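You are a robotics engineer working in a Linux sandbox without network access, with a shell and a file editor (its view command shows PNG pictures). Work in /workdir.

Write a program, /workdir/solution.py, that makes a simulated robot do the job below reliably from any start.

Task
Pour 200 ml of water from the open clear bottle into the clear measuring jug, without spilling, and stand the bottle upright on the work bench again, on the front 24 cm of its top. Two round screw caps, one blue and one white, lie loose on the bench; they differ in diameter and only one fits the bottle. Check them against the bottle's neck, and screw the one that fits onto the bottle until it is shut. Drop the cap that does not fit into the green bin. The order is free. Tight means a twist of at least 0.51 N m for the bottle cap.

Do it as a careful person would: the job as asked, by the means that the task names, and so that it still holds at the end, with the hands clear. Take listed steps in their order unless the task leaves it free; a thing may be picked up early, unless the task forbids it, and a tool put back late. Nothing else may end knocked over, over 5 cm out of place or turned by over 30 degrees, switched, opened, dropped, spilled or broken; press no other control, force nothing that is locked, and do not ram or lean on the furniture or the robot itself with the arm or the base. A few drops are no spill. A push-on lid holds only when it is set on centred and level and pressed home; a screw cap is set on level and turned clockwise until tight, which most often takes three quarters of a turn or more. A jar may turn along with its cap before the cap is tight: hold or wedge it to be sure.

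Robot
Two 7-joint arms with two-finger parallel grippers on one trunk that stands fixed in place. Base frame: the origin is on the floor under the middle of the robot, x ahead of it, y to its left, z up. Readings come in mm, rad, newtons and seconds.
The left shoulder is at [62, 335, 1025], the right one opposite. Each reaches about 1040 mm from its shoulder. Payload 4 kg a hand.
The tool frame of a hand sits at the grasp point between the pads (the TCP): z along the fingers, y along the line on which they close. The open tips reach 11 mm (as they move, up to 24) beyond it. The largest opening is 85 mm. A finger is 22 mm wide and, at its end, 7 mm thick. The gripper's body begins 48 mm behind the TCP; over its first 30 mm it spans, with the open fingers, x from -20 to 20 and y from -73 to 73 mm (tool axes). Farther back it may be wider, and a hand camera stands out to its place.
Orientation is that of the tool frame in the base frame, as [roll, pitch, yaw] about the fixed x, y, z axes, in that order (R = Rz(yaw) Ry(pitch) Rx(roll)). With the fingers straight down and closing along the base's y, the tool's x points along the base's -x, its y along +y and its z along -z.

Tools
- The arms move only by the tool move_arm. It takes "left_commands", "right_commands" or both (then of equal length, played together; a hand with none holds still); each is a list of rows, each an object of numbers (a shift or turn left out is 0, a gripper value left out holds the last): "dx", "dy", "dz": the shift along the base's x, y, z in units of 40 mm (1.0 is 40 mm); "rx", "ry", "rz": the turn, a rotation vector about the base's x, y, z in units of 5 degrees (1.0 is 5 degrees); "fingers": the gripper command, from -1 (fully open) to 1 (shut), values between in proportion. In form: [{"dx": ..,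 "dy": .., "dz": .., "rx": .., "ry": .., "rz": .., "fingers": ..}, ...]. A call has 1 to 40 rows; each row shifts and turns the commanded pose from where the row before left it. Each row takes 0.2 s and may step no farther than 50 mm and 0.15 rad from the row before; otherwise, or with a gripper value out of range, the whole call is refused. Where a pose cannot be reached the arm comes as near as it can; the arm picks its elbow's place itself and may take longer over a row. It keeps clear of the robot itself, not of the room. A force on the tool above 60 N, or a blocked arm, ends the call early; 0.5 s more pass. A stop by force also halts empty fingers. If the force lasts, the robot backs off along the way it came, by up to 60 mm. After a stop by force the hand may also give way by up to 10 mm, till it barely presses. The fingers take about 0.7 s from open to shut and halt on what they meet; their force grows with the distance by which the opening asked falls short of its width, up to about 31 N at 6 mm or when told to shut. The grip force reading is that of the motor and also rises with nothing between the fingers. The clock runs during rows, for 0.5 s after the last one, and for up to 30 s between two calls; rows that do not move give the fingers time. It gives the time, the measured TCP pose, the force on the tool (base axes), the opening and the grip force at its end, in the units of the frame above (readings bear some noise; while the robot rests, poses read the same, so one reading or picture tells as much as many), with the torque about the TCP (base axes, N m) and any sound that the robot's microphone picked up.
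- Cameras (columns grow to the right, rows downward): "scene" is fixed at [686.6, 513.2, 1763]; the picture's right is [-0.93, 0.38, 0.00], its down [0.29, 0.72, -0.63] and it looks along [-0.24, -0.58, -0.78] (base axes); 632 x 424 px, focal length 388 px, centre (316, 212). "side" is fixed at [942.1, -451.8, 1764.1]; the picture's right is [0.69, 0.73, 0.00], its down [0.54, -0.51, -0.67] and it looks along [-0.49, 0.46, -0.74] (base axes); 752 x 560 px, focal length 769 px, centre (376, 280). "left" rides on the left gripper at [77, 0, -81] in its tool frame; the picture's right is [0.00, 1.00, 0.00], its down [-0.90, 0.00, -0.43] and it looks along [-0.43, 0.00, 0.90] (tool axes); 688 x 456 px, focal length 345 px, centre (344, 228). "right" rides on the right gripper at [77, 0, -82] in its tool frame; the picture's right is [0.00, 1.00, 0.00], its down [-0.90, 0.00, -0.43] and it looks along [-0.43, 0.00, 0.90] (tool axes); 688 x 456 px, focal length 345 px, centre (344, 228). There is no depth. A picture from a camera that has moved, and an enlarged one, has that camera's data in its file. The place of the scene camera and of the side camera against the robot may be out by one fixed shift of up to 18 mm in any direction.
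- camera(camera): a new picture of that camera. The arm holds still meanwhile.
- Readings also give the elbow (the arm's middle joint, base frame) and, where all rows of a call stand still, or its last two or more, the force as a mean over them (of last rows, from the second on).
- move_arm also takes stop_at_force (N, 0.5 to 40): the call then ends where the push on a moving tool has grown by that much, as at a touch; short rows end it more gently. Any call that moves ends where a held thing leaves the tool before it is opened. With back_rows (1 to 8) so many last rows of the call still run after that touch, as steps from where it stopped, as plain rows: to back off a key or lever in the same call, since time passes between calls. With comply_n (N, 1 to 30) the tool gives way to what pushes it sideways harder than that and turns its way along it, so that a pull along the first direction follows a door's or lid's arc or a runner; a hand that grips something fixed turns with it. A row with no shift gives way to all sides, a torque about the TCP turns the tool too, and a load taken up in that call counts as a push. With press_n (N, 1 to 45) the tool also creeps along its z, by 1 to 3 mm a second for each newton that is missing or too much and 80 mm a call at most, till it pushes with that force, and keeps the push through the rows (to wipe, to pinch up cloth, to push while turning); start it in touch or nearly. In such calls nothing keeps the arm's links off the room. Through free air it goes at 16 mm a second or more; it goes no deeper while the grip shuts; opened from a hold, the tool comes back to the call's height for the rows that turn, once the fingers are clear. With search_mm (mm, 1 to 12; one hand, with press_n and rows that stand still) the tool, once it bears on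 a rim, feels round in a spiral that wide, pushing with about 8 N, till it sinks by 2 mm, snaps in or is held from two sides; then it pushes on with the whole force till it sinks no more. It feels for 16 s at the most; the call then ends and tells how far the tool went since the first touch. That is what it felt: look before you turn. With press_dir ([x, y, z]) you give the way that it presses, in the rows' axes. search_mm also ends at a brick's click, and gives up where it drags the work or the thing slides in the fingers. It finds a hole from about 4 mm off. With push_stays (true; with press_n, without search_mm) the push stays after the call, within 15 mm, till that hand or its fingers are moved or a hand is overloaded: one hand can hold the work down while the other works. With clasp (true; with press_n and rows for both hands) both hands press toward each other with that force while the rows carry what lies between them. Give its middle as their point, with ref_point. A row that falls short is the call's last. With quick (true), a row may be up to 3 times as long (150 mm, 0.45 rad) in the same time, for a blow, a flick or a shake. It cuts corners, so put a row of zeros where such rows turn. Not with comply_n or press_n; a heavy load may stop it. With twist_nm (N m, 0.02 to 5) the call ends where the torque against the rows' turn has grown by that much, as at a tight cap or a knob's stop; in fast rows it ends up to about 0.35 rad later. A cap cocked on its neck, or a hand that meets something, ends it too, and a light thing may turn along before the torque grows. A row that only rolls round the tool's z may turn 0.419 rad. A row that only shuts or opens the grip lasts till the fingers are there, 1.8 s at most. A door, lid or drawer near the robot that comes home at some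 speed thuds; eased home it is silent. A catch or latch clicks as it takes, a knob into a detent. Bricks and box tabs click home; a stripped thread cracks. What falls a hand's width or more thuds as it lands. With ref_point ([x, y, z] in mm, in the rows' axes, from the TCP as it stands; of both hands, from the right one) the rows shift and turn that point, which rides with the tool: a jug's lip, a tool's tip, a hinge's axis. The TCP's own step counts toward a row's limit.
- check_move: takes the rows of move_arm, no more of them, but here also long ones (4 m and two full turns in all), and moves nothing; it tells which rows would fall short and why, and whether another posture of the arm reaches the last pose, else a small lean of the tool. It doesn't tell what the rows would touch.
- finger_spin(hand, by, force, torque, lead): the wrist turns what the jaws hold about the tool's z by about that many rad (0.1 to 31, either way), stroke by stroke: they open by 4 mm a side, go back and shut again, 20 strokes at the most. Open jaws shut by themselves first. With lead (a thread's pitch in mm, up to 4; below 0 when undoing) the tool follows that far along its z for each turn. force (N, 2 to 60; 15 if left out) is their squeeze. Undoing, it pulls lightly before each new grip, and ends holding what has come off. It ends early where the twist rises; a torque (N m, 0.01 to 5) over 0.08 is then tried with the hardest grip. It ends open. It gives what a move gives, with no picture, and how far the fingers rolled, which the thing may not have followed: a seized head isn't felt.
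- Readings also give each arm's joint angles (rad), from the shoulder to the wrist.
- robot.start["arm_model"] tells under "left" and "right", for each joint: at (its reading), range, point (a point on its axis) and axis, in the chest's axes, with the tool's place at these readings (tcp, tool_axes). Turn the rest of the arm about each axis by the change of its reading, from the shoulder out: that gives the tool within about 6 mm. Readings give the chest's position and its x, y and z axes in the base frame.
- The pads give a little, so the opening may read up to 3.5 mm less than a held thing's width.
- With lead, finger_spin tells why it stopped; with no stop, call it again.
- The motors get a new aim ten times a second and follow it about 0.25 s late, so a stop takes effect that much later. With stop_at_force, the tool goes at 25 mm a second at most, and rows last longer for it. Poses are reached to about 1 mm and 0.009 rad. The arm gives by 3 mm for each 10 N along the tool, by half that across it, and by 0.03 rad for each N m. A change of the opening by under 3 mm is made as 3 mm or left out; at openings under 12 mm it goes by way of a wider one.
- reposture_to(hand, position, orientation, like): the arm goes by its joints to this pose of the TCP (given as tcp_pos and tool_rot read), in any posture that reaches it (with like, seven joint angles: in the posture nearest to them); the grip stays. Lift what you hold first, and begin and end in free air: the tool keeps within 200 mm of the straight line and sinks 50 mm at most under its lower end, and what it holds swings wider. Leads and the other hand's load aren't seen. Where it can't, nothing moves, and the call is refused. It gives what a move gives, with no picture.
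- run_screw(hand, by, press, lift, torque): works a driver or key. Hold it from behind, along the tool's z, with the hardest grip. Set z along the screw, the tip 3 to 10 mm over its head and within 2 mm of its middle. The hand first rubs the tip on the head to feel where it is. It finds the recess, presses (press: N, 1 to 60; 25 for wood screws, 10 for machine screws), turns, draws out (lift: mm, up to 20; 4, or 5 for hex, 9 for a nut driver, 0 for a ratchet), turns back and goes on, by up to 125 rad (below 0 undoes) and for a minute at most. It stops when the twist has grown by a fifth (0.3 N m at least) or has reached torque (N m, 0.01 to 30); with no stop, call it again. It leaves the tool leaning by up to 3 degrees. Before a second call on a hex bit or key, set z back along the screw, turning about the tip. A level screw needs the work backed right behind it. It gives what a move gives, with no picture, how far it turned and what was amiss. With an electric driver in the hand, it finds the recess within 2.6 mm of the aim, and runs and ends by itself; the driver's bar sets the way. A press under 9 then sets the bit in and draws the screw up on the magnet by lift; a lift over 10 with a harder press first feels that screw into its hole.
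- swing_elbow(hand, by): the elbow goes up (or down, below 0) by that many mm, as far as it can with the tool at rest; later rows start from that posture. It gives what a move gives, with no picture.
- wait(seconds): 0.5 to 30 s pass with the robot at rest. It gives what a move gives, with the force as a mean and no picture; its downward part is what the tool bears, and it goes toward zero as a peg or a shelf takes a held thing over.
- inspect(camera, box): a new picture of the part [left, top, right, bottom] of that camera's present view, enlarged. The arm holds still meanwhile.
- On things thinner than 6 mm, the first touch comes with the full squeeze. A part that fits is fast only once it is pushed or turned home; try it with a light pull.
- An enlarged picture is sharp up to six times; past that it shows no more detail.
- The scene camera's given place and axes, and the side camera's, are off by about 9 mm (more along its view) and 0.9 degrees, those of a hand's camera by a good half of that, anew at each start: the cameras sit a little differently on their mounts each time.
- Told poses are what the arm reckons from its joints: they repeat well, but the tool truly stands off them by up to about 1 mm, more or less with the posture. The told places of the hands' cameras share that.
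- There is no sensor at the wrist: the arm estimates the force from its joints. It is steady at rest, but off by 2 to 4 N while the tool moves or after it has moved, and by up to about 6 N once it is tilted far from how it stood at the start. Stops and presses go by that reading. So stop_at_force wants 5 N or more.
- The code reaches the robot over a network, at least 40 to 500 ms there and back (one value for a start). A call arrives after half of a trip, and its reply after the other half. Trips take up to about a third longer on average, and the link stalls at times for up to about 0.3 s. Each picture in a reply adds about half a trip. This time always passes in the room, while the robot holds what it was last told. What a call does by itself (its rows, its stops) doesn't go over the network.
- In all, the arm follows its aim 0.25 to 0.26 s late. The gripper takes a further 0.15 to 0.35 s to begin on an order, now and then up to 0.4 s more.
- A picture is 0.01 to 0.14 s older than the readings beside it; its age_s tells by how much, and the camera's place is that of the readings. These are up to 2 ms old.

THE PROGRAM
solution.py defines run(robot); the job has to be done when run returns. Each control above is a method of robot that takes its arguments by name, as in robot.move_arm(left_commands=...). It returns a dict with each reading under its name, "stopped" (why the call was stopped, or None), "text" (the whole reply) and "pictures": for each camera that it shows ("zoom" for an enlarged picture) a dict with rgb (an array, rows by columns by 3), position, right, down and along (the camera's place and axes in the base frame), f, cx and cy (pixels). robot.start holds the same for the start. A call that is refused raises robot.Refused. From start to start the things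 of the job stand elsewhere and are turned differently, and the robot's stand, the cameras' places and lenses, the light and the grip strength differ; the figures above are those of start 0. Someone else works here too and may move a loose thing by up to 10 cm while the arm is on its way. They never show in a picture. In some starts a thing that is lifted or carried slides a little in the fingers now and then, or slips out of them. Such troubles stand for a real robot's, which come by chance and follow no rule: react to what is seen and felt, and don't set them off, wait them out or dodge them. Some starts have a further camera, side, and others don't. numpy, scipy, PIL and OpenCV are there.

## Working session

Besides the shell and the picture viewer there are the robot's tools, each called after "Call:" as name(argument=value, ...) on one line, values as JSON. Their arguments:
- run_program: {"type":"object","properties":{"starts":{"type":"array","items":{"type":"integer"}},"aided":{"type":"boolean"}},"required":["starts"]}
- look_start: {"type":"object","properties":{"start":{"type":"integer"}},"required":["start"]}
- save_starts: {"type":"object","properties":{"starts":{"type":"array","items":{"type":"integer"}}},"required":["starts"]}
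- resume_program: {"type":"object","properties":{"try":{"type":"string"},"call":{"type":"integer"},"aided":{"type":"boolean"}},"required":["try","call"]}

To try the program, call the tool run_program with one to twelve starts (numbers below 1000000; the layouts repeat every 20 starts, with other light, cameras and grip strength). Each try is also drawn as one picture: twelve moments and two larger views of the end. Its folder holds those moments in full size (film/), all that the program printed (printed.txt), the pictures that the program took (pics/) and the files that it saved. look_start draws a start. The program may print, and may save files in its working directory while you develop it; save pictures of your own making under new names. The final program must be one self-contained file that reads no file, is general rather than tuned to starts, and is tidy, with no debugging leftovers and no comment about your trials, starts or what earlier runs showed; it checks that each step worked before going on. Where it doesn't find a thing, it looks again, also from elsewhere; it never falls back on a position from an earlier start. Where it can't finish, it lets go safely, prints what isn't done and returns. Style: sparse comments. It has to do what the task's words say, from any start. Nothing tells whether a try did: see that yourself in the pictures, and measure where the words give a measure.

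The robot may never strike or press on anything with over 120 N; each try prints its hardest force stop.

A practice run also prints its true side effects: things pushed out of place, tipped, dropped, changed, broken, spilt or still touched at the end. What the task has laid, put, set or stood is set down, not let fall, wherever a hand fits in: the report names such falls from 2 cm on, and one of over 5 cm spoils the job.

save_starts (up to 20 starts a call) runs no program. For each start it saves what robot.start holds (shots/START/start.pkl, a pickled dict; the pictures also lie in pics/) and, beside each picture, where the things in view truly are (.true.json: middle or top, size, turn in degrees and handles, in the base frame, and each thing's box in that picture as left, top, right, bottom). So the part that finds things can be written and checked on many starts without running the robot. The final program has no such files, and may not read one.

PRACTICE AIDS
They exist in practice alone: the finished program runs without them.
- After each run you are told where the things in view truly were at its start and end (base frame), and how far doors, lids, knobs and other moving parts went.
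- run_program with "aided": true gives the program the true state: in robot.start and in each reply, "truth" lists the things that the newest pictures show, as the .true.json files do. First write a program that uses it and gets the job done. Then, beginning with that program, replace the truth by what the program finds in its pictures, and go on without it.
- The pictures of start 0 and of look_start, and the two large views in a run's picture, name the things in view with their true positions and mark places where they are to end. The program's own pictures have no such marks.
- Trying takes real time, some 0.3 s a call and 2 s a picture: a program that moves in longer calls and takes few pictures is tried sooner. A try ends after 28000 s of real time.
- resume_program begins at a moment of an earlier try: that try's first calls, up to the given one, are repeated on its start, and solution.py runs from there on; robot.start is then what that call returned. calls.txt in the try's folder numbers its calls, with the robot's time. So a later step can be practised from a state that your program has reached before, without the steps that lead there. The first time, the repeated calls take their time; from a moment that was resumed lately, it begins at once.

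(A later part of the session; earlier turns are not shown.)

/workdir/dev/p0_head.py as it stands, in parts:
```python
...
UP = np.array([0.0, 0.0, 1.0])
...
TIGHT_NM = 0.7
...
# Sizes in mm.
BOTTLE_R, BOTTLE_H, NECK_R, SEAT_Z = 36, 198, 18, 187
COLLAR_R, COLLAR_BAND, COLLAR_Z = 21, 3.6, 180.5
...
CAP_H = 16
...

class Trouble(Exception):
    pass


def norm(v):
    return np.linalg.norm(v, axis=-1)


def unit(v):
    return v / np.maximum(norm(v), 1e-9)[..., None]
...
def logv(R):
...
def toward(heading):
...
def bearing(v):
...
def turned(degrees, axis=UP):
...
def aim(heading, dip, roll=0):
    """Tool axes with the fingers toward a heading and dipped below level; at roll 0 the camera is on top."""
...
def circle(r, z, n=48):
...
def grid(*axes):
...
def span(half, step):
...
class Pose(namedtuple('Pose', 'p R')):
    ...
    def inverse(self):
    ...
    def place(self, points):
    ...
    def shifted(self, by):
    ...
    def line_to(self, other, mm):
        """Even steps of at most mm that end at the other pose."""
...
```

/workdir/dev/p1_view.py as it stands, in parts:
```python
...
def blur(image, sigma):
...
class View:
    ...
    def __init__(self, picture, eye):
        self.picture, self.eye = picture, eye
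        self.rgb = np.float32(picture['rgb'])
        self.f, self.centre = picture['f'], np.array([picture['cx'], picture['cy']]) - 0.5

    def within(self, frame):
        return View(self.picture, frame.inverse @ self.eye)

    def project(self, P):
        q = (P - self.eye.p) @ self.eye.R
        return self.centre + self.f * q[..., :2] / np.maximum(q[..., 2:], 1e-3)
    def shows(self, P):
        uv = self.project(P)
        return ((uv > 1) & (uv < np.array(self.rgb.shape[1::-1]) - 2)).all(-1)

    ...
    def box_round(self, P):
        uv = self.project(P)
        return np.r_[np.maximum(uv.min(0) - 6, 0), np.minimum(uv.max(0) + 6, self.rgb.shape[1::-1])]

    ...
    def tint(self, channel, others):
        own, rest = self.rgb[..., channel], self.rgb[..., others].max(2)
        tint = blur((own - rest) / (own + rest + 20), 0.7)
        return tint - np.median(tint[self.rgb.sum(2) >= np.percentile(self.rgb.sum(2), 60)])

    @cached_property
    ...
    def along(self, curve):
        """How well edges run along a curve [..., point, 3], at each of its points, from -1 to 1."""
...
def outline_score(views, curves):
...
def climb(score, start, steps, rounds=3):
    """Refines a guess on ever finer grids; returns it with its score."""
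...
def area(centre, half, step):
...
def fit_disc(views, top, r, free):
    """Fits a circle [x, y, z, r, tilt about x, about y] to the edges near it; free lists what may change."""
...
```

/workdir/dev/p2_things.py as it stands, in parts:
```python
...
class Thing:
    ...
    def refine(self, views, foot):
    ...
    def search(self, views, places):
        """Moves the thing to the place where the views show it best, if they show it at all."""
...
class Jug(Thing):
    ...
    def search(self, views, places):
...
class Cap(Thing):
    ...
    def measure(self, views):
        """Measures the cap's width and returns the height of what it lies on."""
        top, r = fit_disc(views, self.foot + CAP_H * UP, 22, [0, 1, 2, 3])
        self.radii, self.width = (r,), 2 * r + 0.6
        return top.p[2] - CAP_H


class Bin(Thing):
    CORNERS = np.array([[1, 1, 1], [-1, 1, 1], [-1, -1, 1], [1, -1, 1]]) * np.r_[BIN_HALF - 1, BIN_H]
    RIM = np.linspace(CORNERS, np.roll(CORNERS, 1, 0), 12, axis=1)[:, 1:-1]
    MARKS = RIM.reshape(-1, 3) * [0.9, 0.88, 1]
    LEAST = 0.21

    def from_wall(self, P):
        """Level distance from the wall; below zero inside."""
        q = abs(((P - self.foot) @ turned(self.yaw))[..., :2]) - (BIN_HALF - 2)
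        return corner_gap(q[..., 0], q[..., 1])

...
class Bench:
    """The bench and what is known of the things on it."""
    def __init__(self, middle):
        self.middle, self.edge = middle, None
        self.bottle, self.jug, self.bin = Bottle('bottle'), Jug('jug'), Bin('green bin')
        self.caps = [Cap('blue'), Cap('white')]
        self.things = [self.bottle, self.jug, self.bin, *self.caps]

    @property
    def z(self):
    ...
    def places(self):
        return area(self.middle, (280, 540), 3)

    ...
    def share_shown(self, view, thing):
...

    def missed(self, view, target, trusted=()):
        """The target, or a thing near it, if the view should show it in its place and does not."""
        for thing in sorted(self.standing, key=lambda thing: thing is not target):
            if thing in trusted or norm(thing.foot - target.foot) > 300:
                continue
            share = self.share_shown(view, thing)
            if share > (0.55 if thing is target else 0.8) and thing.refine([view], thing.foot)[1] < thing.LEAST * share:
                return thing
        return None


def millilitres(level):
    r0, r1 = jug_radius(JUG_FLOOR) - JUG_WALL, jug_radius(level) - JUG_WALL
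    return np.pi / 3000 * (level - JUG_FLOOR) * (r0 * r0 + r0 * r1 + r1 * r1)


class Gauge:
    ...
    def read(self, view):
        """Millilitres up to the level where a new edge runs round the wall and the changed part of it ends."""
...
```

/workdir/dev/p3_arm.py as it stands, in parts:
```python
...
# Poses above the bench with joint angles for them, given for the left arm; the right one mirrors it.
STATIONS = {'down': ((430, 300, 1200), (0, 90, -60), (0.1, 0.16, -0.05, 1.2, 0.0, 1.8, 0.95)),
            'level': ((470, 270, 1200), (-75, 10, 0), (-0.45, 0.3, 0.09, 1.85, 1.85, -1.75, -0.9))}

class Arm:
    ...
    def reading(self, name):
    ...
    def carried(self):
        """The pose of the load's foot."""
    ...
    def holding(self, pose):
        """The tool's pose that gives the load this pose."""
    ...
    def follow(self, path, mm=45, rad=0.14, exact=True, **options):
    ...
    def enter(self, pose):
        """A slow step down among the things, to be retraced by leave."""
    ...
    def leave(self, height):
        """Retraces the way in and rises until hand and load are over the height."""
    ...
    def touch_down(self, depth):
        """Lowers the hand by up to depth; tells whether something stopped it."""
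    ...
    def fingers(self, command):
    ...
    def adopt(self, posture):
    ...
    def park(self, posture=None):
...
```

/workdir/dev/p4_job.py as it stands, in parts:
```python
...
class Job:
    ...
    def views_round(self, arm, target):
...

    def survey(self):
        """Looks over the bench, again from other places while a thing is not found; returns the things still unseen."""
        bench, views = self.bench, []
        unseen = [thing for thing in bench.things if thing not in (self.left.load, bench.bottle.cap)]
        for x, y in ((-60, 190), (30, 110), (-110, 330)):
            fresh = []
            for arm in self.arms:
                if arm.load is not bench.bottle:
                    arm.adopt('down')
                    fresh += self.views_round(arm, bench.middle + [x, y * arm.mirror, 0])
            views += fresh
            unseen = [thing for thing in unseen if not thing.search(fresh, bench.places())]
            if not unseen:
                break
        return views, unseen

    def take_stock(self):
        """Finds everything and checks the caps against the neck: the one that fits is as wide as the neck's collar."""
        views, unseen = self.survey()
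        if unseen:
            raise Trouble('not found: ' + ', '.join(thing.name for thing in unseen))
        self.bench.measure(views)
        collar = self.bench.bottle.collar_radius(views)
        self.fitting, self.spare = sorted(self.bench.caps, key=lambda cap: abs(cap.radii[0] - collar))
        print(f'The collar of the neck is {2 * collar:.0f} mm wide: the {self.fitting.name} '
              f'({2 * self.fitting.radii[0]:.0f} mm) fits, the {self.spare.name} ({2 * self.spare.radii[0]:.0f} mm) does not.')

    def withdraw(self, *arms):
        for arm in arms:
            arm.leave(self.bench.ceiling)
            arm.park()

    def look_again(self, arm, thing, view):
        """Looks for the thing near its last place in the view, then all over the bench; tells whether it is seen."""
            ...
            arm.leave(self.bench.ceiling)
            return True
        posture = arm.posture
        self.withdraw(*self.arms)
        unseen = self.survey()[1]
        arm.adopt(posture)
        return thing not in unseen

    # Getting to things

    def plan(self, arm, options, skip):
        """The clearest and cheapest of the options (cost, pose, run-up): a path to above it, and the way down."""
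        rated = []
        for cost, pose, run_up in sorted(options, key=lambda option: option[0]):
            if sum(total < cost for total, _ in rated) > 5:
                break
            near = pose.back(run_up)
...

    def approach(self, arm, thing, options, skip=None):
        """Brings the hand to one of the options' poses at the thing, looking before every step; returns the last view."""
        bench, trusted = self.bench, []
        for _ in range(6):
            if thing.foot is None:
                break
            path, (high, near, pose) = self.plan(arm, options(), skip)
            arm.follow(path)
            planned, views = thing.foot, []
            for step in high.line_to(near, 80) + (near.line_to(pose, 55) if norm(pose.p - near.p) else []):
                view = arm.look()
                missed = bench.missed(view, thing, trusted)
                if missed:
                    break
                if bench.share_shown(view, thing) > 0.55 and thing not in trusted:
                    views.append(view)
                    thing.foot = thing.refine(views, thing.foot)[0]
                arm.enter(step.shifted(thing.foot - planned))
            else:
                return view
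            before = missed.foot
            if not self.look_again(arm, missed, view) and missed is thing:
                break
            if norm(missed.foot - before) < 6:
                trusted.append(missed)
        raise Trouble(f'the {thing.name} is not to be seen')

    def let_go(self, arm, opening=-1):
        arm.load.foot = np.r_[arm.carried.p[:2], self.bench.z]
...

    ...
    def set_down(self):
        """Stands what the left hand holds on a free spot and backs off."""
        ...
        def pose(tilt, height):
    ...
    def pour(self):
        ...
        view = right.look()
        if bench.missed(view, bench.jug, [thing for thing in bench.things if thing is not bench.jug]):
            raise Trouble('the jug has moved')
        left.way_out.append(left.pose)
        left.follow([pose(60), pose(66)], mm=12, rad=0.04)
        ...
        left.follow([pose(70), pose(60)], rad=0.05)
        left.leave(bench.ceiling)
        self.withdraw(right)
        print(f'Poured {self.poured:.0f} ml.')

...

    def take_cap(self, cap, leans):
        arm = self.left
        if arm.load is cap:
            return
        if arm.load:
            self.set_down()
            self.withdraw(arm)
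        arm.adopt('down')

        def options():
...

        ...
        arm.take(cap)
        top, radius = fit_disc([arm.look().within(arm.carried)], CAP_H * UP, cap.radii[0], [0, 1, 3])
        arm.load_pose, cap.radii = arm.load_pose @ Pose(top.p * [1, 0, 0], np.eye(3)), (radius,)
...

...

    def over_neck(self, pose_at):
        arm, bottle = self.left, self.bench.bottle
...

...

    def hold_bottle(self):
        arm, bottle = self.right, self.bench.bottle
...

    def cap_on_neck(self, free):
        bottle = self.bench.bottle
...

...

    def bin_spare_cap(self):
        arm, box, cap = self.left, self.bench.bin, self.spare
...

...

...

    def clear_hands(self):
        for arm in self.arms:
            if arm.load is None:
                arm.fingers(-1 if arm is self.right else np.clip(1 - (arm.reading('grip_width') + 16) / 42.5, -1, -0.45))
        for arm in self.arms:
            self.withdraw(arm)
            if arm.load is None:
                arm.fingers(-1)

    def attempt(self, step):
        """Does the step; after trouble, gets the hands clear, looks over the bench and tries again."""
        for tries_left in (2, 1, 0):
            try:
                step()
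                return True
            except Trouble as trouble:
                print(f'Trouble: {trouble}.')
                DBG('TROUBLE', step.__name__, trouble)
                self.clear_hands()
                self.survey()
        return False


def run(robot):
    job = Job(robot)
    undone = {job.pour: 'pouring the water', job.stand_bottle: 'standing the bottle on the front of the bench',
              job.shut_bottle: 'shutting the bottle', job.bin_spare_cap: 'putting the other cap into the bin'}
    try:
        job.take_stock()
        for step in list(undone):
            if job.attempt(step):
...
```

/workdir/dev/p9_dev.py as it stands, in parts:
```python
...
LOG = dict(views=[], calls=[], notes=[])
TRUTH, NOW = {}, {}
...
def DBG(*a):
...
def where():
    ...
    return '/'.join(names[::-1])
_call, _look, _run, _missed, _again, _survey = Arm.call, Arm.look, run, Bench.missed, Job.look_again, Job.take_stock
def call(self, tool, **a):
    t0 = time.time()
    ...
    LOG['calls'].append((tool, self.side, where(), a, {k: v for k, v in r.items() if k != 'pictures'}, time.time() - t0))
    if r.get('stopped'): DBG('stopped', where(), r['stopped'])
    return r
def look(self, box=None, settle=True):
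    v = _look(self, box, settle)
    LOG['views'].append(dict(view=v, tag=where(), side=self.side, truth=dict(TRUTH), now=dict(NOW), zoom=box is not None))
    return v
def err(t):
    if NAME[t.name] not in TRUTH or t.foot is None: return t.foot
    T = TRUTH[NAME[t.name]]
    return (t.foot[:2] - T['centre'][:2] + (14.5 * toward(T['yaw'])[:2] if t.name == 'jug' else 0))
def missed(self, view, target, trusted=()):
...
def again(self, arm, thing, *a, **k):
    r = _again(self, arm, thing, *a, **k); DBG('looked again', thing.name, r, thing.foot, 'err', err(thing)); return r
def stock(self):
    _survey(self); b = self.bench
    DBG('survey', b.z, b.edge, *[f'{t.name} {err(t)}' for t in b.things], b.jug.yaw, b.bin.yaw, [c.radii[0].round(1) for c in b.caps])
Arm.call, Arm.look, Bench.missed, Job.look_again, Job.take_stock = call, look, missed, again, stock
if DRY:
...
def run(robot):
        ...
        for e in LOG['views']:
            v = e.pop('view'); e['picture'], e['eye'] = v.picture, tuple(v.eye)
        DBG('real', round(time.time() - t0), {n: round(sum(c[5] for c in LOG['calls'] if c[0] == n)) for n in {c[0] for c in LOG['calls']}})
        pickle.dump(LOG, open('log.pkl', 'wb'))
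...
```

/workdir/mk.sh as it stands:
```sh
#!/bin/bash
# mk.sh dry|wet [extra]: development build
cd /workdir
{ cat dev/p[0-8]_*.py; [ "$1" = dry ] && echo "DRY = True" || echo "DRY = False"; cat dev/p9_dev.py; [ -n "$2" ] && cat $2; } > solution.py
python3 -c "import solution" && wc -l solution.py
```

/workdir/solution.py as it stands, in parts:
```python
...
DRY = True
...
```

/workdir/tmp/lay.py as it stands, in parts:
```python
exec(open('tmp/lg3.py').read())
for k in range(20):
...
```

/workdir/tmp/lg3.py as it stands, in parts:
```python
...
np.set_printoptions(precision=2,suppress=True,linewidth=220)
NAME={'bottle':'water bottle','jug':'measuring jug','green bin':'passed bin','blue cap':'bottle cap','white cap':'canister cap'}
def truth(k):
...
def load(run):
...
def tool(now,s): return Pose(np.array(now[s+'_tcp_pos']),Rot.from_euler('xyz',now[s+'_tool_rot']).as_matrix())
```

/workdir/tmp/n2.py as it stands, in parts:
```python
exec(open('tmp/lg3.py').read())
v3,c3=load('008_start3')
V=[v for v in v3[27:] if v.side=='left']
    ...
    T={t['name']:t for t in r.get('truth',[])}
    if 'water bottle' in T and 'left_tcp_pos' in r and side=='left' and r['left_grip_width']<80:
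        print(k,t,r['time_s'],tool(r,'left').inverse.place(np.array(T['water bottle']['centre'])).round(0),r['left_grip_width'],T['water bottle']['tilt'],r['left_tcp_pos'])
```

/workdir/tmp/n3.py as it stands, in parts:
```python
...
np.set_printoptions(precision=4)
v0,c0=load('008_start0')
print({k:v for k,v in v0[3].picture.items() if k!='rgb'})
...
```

View /workdir/tmp/m1.png

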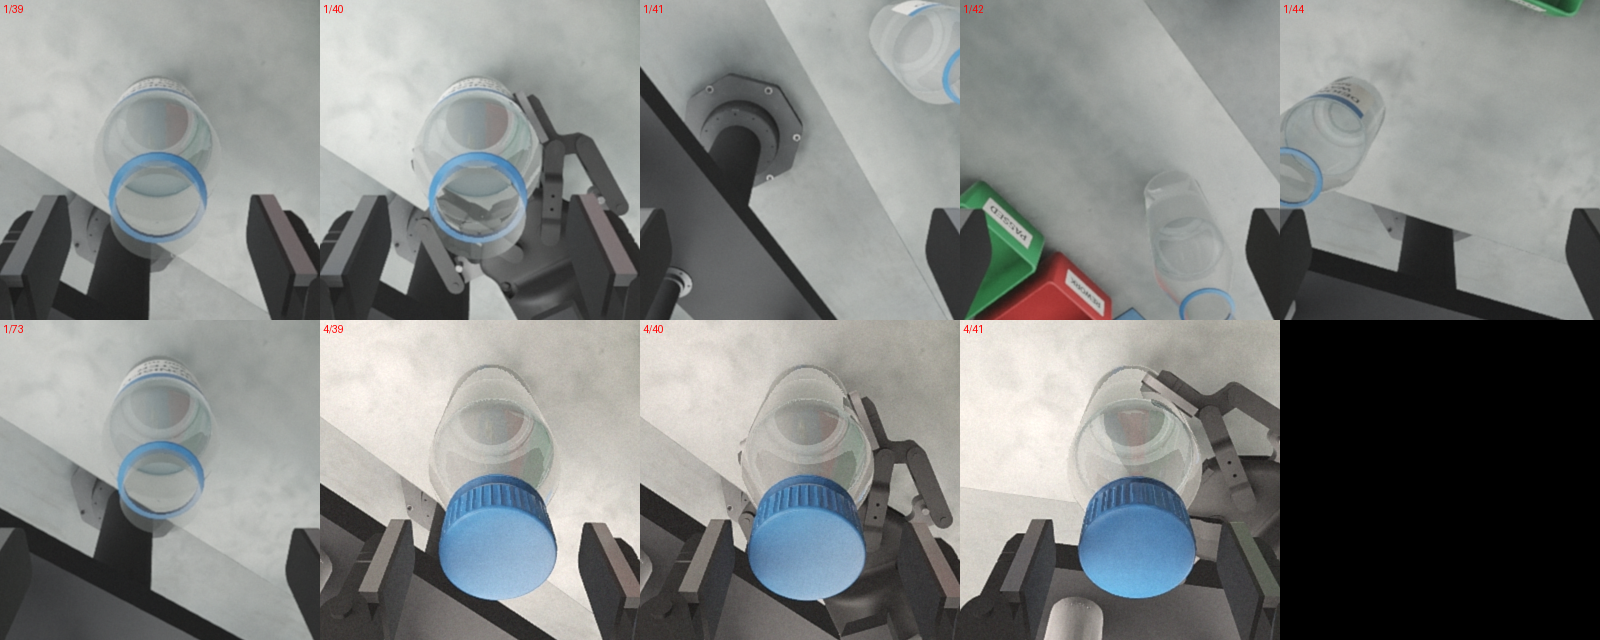

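View /workdir/runs/010_start11/film.png

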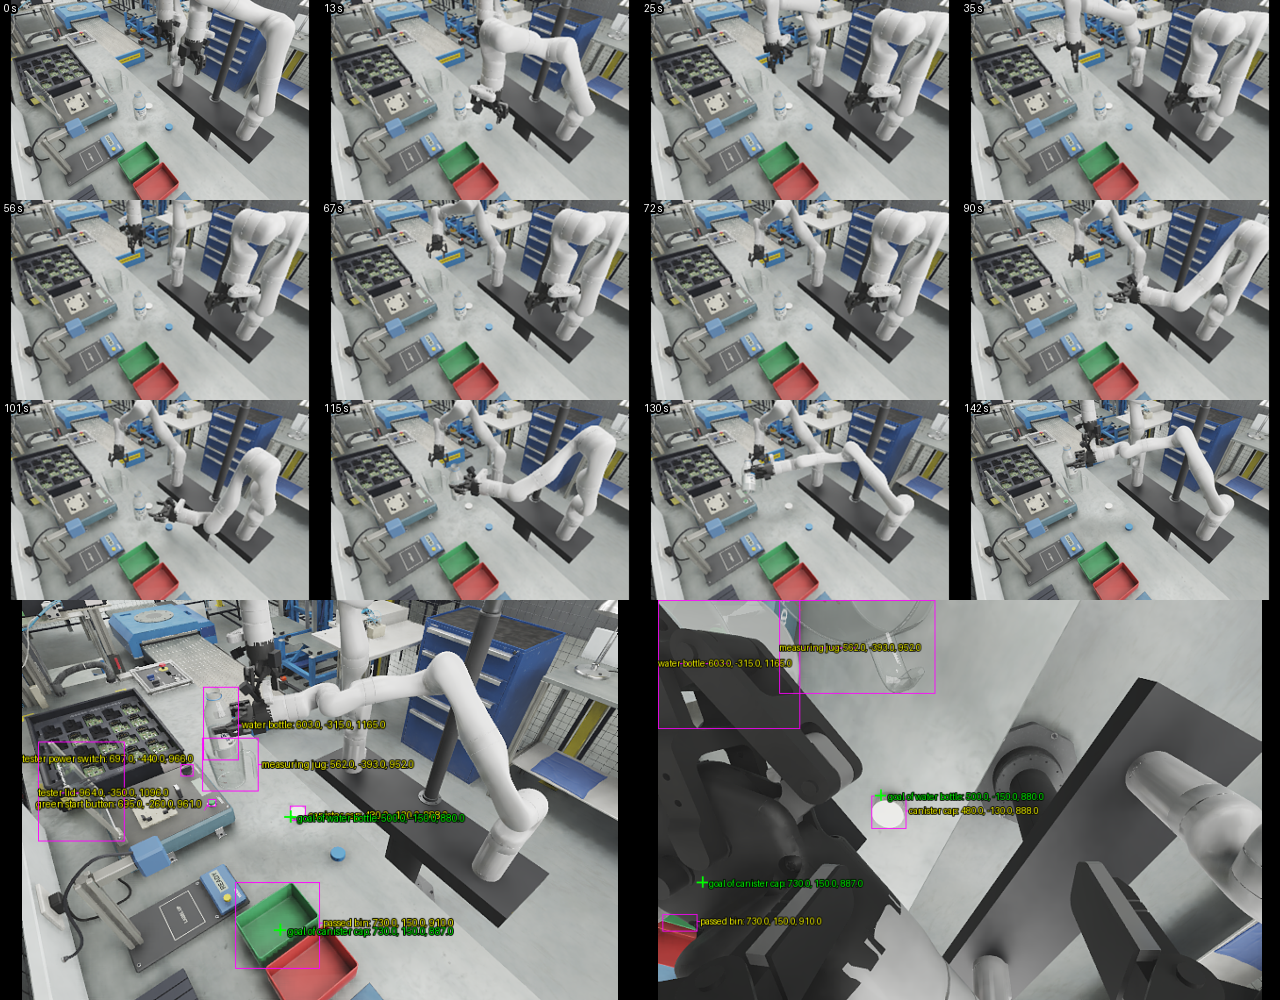

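```bash
cd /workdir; cat > tmp/q.py <<'E'
exec(open('tmp/lg3.py').read())
def held(view,r,w=(1,1,1)):
    near=r*toward(span(48,4))
    arcs=[CAP_H*UP-near, near*(r+0.5)/r, CAP_H*UP+near]
    f=lambda feet: sum(view.along(feet[:,None]+a).mean(-1)*k for a,k in zip(arcs,w))/sum(w)
    feet=grid(span(9,.4),[0],span(11,.4)).reshape(-1,3)
    return climb(f,feet[f(feet).argmax()],(.3,0,.3))
for run in ('010_start4','010_start9','010_start8','010_start6','010_start1','008_start0','008_start3'):
    vs,calls=load(run); ref=None
    for i,v in enumerate(vs):
        if v.side=='left' and 30<v.now['left_grip_width']<45 and not v.zoom:
            t=v.truth['bottle cap']; T=tool(v.now,'left')
            L=Pose(np.array([0,0,25.8]),np.diag([1.,-1,-1]))
            true=(T@L).inverse.place(np.array(t['centre']))-8*UP
            w=v.within(T@L)
            a,b=held(w,20.5),held(w,20.5,(1,1,0))
            if ref is None or 'take_cap' in v.tag[-20:] or i%3==0 or 'approach' in v.tag[-9:]:
                print(run,i,v.tag[-22:],true,a[0]-true,round(a[1],2),b[0]-true,round(b[1],2))
            ref=1
        vs[i]=None
E
python3 tmp/q.py
```

```text
010_start4 37 ttle/seat_cap/take_cap [-0.7  -0.05 -0.2 ] [ 0.02  0.05 -1.06] 0.81 [-0.12  0.05 -1.1 ] 0.81
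010_start4 38 ttle/seat_cap/approach [-0.31  0.28 -0.5 ] [-0.52 -0.28 -0.8 ] 0.87 [-0.56 -0.28 -0.72] 0.88
010_start9 25 ttle/seat_cap/take_cap [-0.83  0.63 -0.1 ] [-0.23 -0.63 -0.48] 0.89 [ 2.43 -0.63  1.7 ] 0.9
010_start9 26 ttle/seat_cap/approach [-0.57 -0.07  0.4 ] [-1.03  0.07 -1.42] 0.88 [-1.08  0.07 -1.43] 0.89
010_start9 27 mpt/survey/views_round [-0.81  0.16 -0.1 ] [-0.67 -0.16 -0.86] 0.88 [-0.75 -0.16 -0.87] 0.9
010_start9 30 mpt/survey/views_round [-1.24 -0.06  3.85] [-0.48  0.06 -0.94] 0.9 [-0.53  0.06 -0.87] 0.93
010_start9 37 ttle/seat_cap/approach [-0.78 -0.25  7.73] [-0.9   0.25 -1.14] 0.88 [-0.94  0.25 -1.12] 0.89
010_start8 41 ttle/seat_cap/take_cap [-0.29 -0.14 -0.2 ] [-0.11  0.14 -0.87] 0.89 [4.09 0.14 3.24] 0.91
010_start8 42 ttle/seat_cap/approach [ 0.05 -0.34  0.3 ] [-0.68  0.34 -1.33] 0.9 [-0.73  0.34 -1.33] 0.92
010_start8 45 mpt/survey/views_round [ 0.01  0.18 -0.65] [-2.08 -0.18 -2.17] 0.9 [-1.65 -0.18 -1.85] 0.89
010_start8 53 ttle/seat_cap/approach [-0.41  0.31 -0.49] [-0.55 -0.31 -0.8 ] 0.89 [-0.34 -0.31 -0.78] 0.92
010_start6 37 ttle/seat_cap/take_cap [ 1.02 -0.25  1.2 ] [-0.85  0.25 -1.21] 0.88 [-0.86  0.25 -1.16] 0.87
010_start6 38 ttle/seat_cap/approach [ 1.04 -0.15  1.  ] [-1.09  0.15 -1.21] 0.87 [-0.95  0.15 -0.97] 0.86
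010_start6 39 mpt/survey/views_round [1.02 0.43 0.6 ] [-1.01 -0.43 -0.81] 0.84 [-1.02 -0.43 -0.78] 0.83
010_start6 42 mpt/survey/views_round [1.1  0.17 1.38] [-1.01 -0.17 -1.43] 0.87 [-1.01 -0.17 -1.36] 0.88
010_start6 49 ttle/seat_cap/approach [0.43 0.07 0.77] [-0.43 -0.07 -0.84] 0.85 [-0.5  -0.07 -0.92] 0.84
010_start6 51 mpt/survey/views_round [1.48 0.21 1.16] [-2.35 -0.21 -2.38] 0.84 [-2.4  -0.21 -2.48] 0.9
010_start6 54 mpt/survey/views_round [0.36 0.43 1.04] [-0.41 -0.43 -1.09] 0.8 [-0.54 -0.43 -1.22] 0.89
010_start6 60 ttle/seat_cap/approach [0.95 0.33 0.79] [-0.95 -0.33 -0.79] 0.84 [-1.03 -0.33 -0.82] 0.83
010_start1 37 ttle/seat_cap/take_cap [ 0.5  -0.24 -0.1 ] [-0.33  0.24 -0.48] 0.9 [2.48 0.24 2.01] 0.89
010_start1 38 ttle/seat_cap/approach [ 0.24 -0.39  0.  ] [-0.64  0.39 -1.08] 0.87 [-0.72  0.39 -0.99] 0.89Traceback (most recent call last):
  File "/workdir/tmp/q.py", line 11, in <module>
    if v.side=='left' and 30<v.now['left_grip_width']<45 and not v.zoom:
                             ~~~~~^^^^^^^^^^^^^^^^^^^
KeyError: 'left_grip_width'
```

```bash
cd /workdir; cat > tmp/q.py <<'E'
exec(open('tmp/lg3.py').read())
def held(view,r,dr):
    near=toward(span(48,4))
    arcs=[CAP_H*UP-near*r, near*(r+dr), CAP_H*UP+near*r]
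    f=lambda feet: outline_score([view],feet[:,None,None]+np.array(arcs)).mean(-1)
    feet=grid(span(9,.4),[0],span(11,.4)).reshape(-1,3)
    return climb(f,feet[f(feet).argmax()],(.3,0,.3))
E={}
for run in ('010_start4','010_start9','010_start8','010_start6','010_start1','008_start0','008_start3'):
    vs,calls=load(run)
    for i,v in enumerate(vs):
        if i and v.side=='left' and 30<v.now['left_grip_width']<45 and not v.zoom:
            t=v.truth['bottle cap']; T=tool(v.now,'left')
            L=Pose(np.array([0,0,25.8]),np.diag([1.,-1,-1]))
            true=(T@L).inverse.place(np.array(t['centre']))-8*UP
            w=v.within(T@L)
            for r,dr in ((20.3,.5),(20.3,0),(20.6,0),(20.1,.7)): E.setdefault((r,dr),[]).append(held(w,r,dr)[0]-true)
        vs[i]=None
for k,e in E.items(): e=np.array(e); print(k,len(e),e.mean(0),e.std(0),abs(e).max(0))
E
python3 tmp/q.py
```

```text
(20.3, 0.5) 54 [-0.85 -0.07 -0.53] [0.82 0.3  0.55] [2.23 0.77 2.5 ]
(20.3, 0) 54 [-0.04 -0.07  0.26] [0.82 0.3  0.55] [1.47 0.77 1.86]
(20.6, 0) 54 [-1.02 -0.07 -0.93] [0.82 0.3  0.61] [2.34 0.77 3.34]
(20.1, 0.7) 54 [-0.57 -0.07 -0.08] [0.86 0.3  0.57] [2.05 0.77 2.01]
```

```bash
cd /workdir; python3 - <<'E'
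def sub(path, a, b):
    s=open(path).read(); assert s.count(a)==1,(path,a,s.count(a)); open(path,'w').write(s.replace(a,b))
def between(path,a,b,new):
    s=open(path).read(); i=s.index(a); j=s.index(b,i) if b else len(s); open(path,'w').write(s[:i]+new+s[j:])
p='dev/p0_head.py'
sub(p,"36, 198, 18, 187","36, 198, 18, 188")
sub(p,'''class Trouble(Exception):
    pass
''','''class Trouble(Exception):
    pass


class Missing(Trouble):
    def __init__(self, thing):
        super().__init__(f'the {thing.name} is not seen where it was')
        self.thing, self.foot = thing, thing.foot
''')
p='dev/p1_view.py'
sub(p,'''        self.rgb = np.float32(picture['rgb'])
        self.f, self.centre = picture['f'], np.array([picture['cx'], picture['cy']]) - 0.5
''','''        self.f, self.centre = picture['f'], np.array([picture['cx'], picture['cy']]) - 0.5
        self.size = np.array(picture['rgb'].shape[1::-1])

    @property
    def rgb(self):
        return np.float32(self.picture['rgb'])
''')
sub(p,"(uv < np.array(self.rgb.shape[1::-1]) - 2)","(uv < self.size - 2)")
sub(p,"np.minimum(uv.max(0) + 6, self.rgb.shape[1::-1])","np.minimum(uv.max(0) + 6, self.size)")
sub(p,'''        own, rest = self.rgb[..., channel], self.rgb[..., others].max(2)
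        tint = blur((own - rest) / (own + rest + 20), 0.7)
        return tint - np.median(tint[self.rgb.sum(2) >= np.percentile(self.rgb.sum(2), 60)])
''','''        rgb = self.rgb
        own, rest, light = rgb[..., channel], rgb[..., others].max(2), rgb.sum(2)
        tint = blur((own - rest) / (own + rest + 20), 0.7)
        return tint - np.median(tint[light >= np.percentile(light, 60)])
''')
p='dev/p2_things.py'
sub(p,'''        return top.p[2] - CAP_H
''','''        return top.p[2] - CAP_H

    def slide(self, view):
        """How far the held cap has slid between the pads, from a view in the cap's own frame."""
        near = (self.radii[0] - 0.3) * toward(span(48, 4))
        arcs = np.array([near, CAP_H * UP + near, CAP_H * UP - near])

        def score(feet):
            return view.along(feet[:, None, None] + arcs).mean((1, 2))

        slides = grid(span(10, 0.4), [0], span(12, 0.4)).reshape(-1, 3)
        return climb(score, slides[score(slides).argmax()], (0.3, 0, 0.3))[0]
''')
between(p,'    def missed(self','def millilitres','''    def missed(self, view, things):
        """The first of the things, or a later one near it, that the view should show in its place and does not."""
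        for thing in things:
            if thing.foot is None or thing in self.trusted or norm(thing.foot - things[0].foot) > 300:
                continue
            share = self.share_shown(view, thing)
            if share > (0.55 if thing is things[0] else 0.8) and thing.refine([view], thing.foot)[1] < thing.LEAST * share:
                return thing
        return None


''')
sub(p,'''        self.things = [self.bottle, self.jug, self.bin, *self.caps]
''','''        self.things = [self.bottle, self.jug, self.bin, *self.caps]
        self.trusted = []
''')
sub(p,"area(self.middle, (280, 540), 3)","area(self.middle, (280, 690), 3)")
p='dev/p3_arm.py'
sub(p,"((430, 300, 1200), (0, 90, -60)","((410, 400, 1200), (0, 90, -60)")
sub(p,"((470, 270, 1200), (-75, 10, 0)","((470, 350, 1200), (-75, 10, 0)")
p='dev/p4_job.py'
between(p,'    def survey(self):','    def take_stock','''    def survey(self):
        """Looks over the bench, again from other places while a thing is not found; returns the views and what is unseen."""
        bench = self.bench
        unseen = [thing for thing in bench.things if thing not in (self.left.load, bench.bottle.cap)]
        all_views = []
        for x, y in ((-60, 190), (30, 130), (-110, 440)):
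            views = []
            for arm in self.arms:
                if arm.load is None:
                    arm.adopt('down')
                    views += self.views_round(arm, bench.middle + [x, y * arm.mirror, 0])
            all_views += views
            unseen = [thing for thing in unseen if not thing.search(views, bench.places())]
            if not unseen:
                break
        return all_views, unseen

''')
between(p,'    def withdraw(self','    # Getting to things','''    def confirm(self, view, thing):
        if self.bench.missed(view, [thing]):
            raise Missing(thing)

    def withdraw(self):
        """Parks the hands; the one that has reached farther across goes first."""
        for arm in sorted(self.arms, key=lambda arm: arm.pose.p[1] * arm.mirror):
            arm.leave(self.bench.ceiling)
            arm.park()

''')
between(p,'    def approach(self','    def let_go','''    def approach(self, arm, thing, options, skip=None):
        """Brings the hand to one of the options' poses at the thing, looking before every step; returns the last view."""
        bench = self.bench
        if thing.foot is None:
            raise Trouble(f'the {thing.name} is not found')
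        for _ in range(3):
            path, (high, near, pose) = self.plan(arm, options(), skip)
            arm.follow(path)
            planned, views = thing.foot, []
            for step in high.line_to(near, 80) + (near.line_to(pose, 55) if norm(pose.p - near.p) else []):
                view = arm.look()
                missed = bench.missed(view, [thing, bench.bottle, bench.jug, bench.bin])
                if missed:
                    break
                if bench.share_shown(view, thing) > 0.55 and thing not in bench.trusted:
                    views.append(view)
                    thing.foot = thing.refine(views, thing.foot)[0]
                arm.enter(step.shifted(thing.foot - planned))
            else:
                return view
            if not missed.search([view], area(missed.foot, 130, 2.5)):
                break
            DBG('found nearby', missed.name, missed.foot)
            arm.leave(bench.ceiling)
        raise Missing(missed)

''')
sub(p,'''        if bench.missed(view, bench.jug, [thing for thing in bench.things if thing is not bench.jug]):
            raise Trouble('the jug has moved')
''','''        self.confirm(view, bench.jug)
''')
sub(p,'''        left.leave(bench.ceiling)
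        self.withdraw(right)
''','''        left.leave(bench.ceiling)
''')
sub(p,'''        view = arm.look()
        if bench.missed(view, bench.bottle, bench.caps + [bench.bin, bench.jug]) and not self.look_again(arm, bench.bottle, view):
            raise Trouble('the bottle is not seen standing')
        self.withdraw(arm)
''','''        self.confirm(arm.look(), bench.bottle)
        self.withdraw()
''')
sub(p,'''        if arm.load is cap:
            return
        if arm.load:
            self.set_down()
            self.withdraw(arm)
        arm.adopt('down')
''','''        if arm.load:
            raise Trouble(f'the left hand still holds the {arm.load.name}')
        arm.adopt('down')
''')
between(p,"        top, radius = fit_disc([arm.look().within","    def over_neck",'''        arm.leave(self.bench.ceiling)

''')
between(p,"    def over_neck","    def hold_bottle",'''    def over_neck(self, pose_at, run_up):
        """Approaches the pose that pose_at gives for one of the hand's headings; returns the last view."""
        arm, bottle = self.left, self.bench.bottle

        def options():
            for turn in span(120, 15):
                heading = bearing(bottle.foot - arm.shoulder) + turn
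                yield abs(turn - 45) / 15 + abs((heading - arm.heading + 180) % 360 - 180) / 30, pose_at(heading), run_up

        return self.approach(arm, bottle, options, bottle)

    def seat_cap(self):
        """Lowers the cap until it has sunk over the neck, and lets go of it there."""
        arm, bottle, cap = self.left, self.bench.bottle, self.fitting
        self.take_cap(cap, (0, 8, -8, 16, -16))

        def above(height, heading):
            return arm.holding(Pose(bottle.foot + (BOTTLE_H + height) * UP, turned(heading)))

        for offset in (np.zeros(3), *circle(2, 0, 5)):
            view = self.over_neck(lambda heading: above(75, heading), 0)
            arm.load_pose = arm.load_pose @ Pose(cap.slide(view.within(arm.carried)), np.eye(3))
            DBG('neck', bottle.foot, arm.load_pose.p)
            arm.enter(above(7, arm.heading).shifted(offset))
            touched = arm.touch_down(22)
            DBG('seat', touched, arm.carried.p - bottle.foot)
            if touched and arm.carried.p[2] < bottle.foot[2] + SEAT_Z + 4:
                bottle.cap, arm.load = cap, None
                return
            arm.leave(self.bench.ceiling)
        raise Trouble('the cap does not go over the neck')

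''')
between(p,"    def cap_on_neck","    def bin_spare_cap",'''    def cap_on_neck(self):
        """The pose of the cap's top, seen between the open fingers."""
        bottle, cap, view = self.bench.bottle, self.fitting, self.left.look()
        foot, score = bottle.refine([view], bottle.foot)
        if score < cap.LEAST:
            bottle.cap = None
            raise Trouble('the cap is not on the neck')
        top = fit_disc([view], foot + (SEAT_Z + CAP_H) * UP, cap.radii[0] - 0.2, [0, 1, 2, 4, 5])[0]
        DBG('cap on neck', score, foot - bottle.foot, top.p - bottle.foot, np.degrees(logv(top.R)), 'tcp', self.left.pose.p - bottle.foot)
        bottle.foot = np.r_[top.p[:2], self.bench.z]
        return top

    def spin_cap(self, by):
        return self.left.call('finger_spin', hand='left', by=by, force=25, torque=TIGHT_NM, lead=3 * np.sign(by))

    def shut_bottle(self):
        bench, left, right, bottle = self.bench, self.left, self.right, self.bench.bottle

        def on_cap(heading):
            return Pose(bottle.foot + (SEAT_Z + 25.5) * UP, aim(heading, 90))

        right.adopt('level')
        if bottle.cap is None:
            self.seat_cap()
        else:
            self.over_neck(on_cap, 70)
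        left.fingers(-0.45)
        left.way_out = []
        self.cap_on_neck()
        self.hold_bottle()
        self.cap_on_neck()
        left.follow([on_cap(left.heading)], mm=10)
        for _ in range(4):
            reply = self.spin_cap(8)
            DBG('spin', reply['stopped'], reply['fingers rolled'], reply['strokes'], left.pose.p - bottle.foot, left.reading('grip_width'))
            if reply['stopped'] and reply['fingers rolled'] < 0.25:
                break
        else:
            raise Trouble('the cap does not come tight')
        self.cap_on_neck()
        self.clear_hands()

''')
between(p,"    def clear_hands","\n\ndef run",'''    def clear_hands(self):
        """Opens and parks the hands; a cap is set down, the bottle is kept."""
        self.right.fingers(-1)
        if self.left.load is None and self.left.reading('grip_width') < 58:
            self.left.fingers(-0.45)
        if self.left.load in self.bench.caps:
            self.left.leave(self.bench.ceiling)
            self.set_down()
        self.withdraw()
        if self.left.load is None:
            self.left.fingers(-1)

    def attempt(self, step):
        """Does the step; after trouble, gets the hands clear, looks over the bench and tries again."""
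        self.bench.trusted = []
        for tries_left in range(4, -1, -1):
            try:
                step()
                return True
            except Trouble as trouble:
                print(f'Trouble: {trouble}.')
                DBG('TROUBLE', step.__name__, trouble)
                self.clear_hands()
                if tries_left:
                    unseen = self.survey()[1]
                    DBG('surveyed', [thing.name for thing in unseen], [thing.foot for thing in self.bench.things])
                    if isinstance(trouble, Missing) and trouble.thing not in unseen and norm(trouble.thing.foot - trouble.foot) < 6:
                        self.bench.trusted.append(trouble.thing)
        return False
''')
p='dev/p9_dev.py'
between(p,"_call, _look,","def call(","_call, _look, _run, _missed, _survey, _cal = Arm.call, Arm.look, run, Bench.missed, Job.take_stock, Arm.calibrate\nMOUNT = {}\n")
between(p,"def look(","def err(",'''def look(self, box=None, settle=True):
    v = _look(self, box, settle)
    LOG['views'].append(dict(picture=v.picture, pose=tuple(self.pose), tag=where(), side=self.side, truth=dict(TRUTH), now=dict(self.readings, pictures=None), zoom=box is not None))
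    MOUNT[self.side] = self.mount
    return v
def cal(self, views):
    _cal(self, views); MOUNT[self.side] = self.mount
''')
between(p,"def missed(","def stock(",'''def missed(self, view, things):
    m = _missed(self, view, things)
    if m: DBG('MISSED', where(), m.name, self.share_shown(view, m), m.refine([view], m.foot)[1], 'err', err(m), 'view', len(LOG['views']) - 1)
    return m
''')
between(p,"Arm.call, Arm.look, Bench.missed, Job.look_again","if DRY","Arm.call, Arm.look, Bench.missed, Job.take_stock, Arm.calibrate = call, look, missed, stock, cal\n")
sub(p,"v = e.pop('view'); e['picture'], e['eye'] = v.picture, tuple(v.eye)","e['eye'] = tuple(Pose(*e['pose']) @ MOUNT[e['side']])")
sub(p,"DBG('real', round(time.time() - t0),","DBG('real', round(time.time() - t0), 'cpu', round(time.process_time()), 'MB', __import__('resource').getrusage(0).ru_maxrss // 1024,")
sub(p,"    if r.get('stopped'): DBG('stopped', where(), r['stopped'])","    if r.get('stopped') and not (tool == 'finger_spin' or a.get('stop_at_force') == 8): DBG('stopped', where(), r['stopped'])")
E
./mk.sh dry; sed -n '/def bin_spare_cap/,$p' dev/p4_job.py
```

```text
1272 solution.py
    def bin_spare_cap(self):
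        arm, box, cap = self.left, self.bench.bin, self.spare
        if cap.foot is not None and box.from_wall(cap.foot) < 0:
            return
        self.take_cap(cap, span(36, 6))

        def options():
            outward = bearing(box.foot - arm.shoulder)
            for along, turn, lean in itertools.product((-25, 0, 25), span(120, 15), (0, 10, 20, 30)):
                R = turned(-lean, toward(outward + 90)) @ aim(outward + turn, 90)
                foot = box.foot + along * toward(box.yaw) + (15 + lean / 3) * UP
                yield abs(along) / 8 + abs(turn) / 20 + lean / 3, Pose(foot - R @ arm.load_pose.p, R), 90

        self.approach(arm, box, options)
        self.let_go(arm, -0.5)
        arm.leave(self.bench.ceiling)
        arm.fingers(-1)
        if not (cap.search([arm.look()] * 2, area(box.foot, 80, 2)) and box.from_wall(cap.foot) < 0):
            cap.foot = None
            raise Trouble(f'the {cap.name} is not seen in the bin')
        arm.park()

    # The whole

    def clear_hands(self):
        """Opens and parks the hands; a cap is set down, the bottle is kept."""
        self.right.fingers(-1)
        if self.left.load is None and self.left.reading('grip_width') < 58:
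            self.left.fingers(-0.45)
        if self.left.load in self.bench.caps:
            self.left.leave(self.bench.ceiling)
            self.set_down()
        self.withdraw()
        if self.left.load is None:
            self.left.fingers(-1)

    def attempt(self, step):
        """Does the step; after trouble, gets the hands clear, looks over the bench and tries again."""
        self.bench.trusted = []
        for tries_left in range(4, -1, -1):
            try:
                step()
                return True
            except Trouble as trouble:
                print(f'Trouble: {trouble}.')
                DBG('TROUBLE', step.__name__, trouble)
                self.clear_hands()
                if tries_left:
                    unseen = self.survey()[1]
                    DBG('surveyed', [thing.name for thing in unseen], [thing.foot for thing in self.bench.things])
                    if isinstance(trouble, Missing) and trouble.thing not in unseen and norm(trouble.thing.foot - trouble.foot) < 6:
                        self.bench.trusted.append(trouble.thing)
        return False


def run(robot):
    job = Job(robot)
    undone = {job.pour: 'pouring the water', job.stand_bottle: 'standing the bottle on the front of the bench',
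              job.shut_bottle: 'shutting the bottle', job.bin_spare_cap: 'putting the other cap into the bin'}
    try:
        job.take_stock()
        for step in list(undone):
            if job.attempt(step):
                del undone[step]
    except Trouble as trouble:
        print(f'Giving up: {trouble}.')
    print('Not done: ' + '; '.join(undone.values()) + '.' if undone else 'The job is done.')
```

```bash
cd /workdir; ./mk.sh wet
```

```text
1272 solution.py
```

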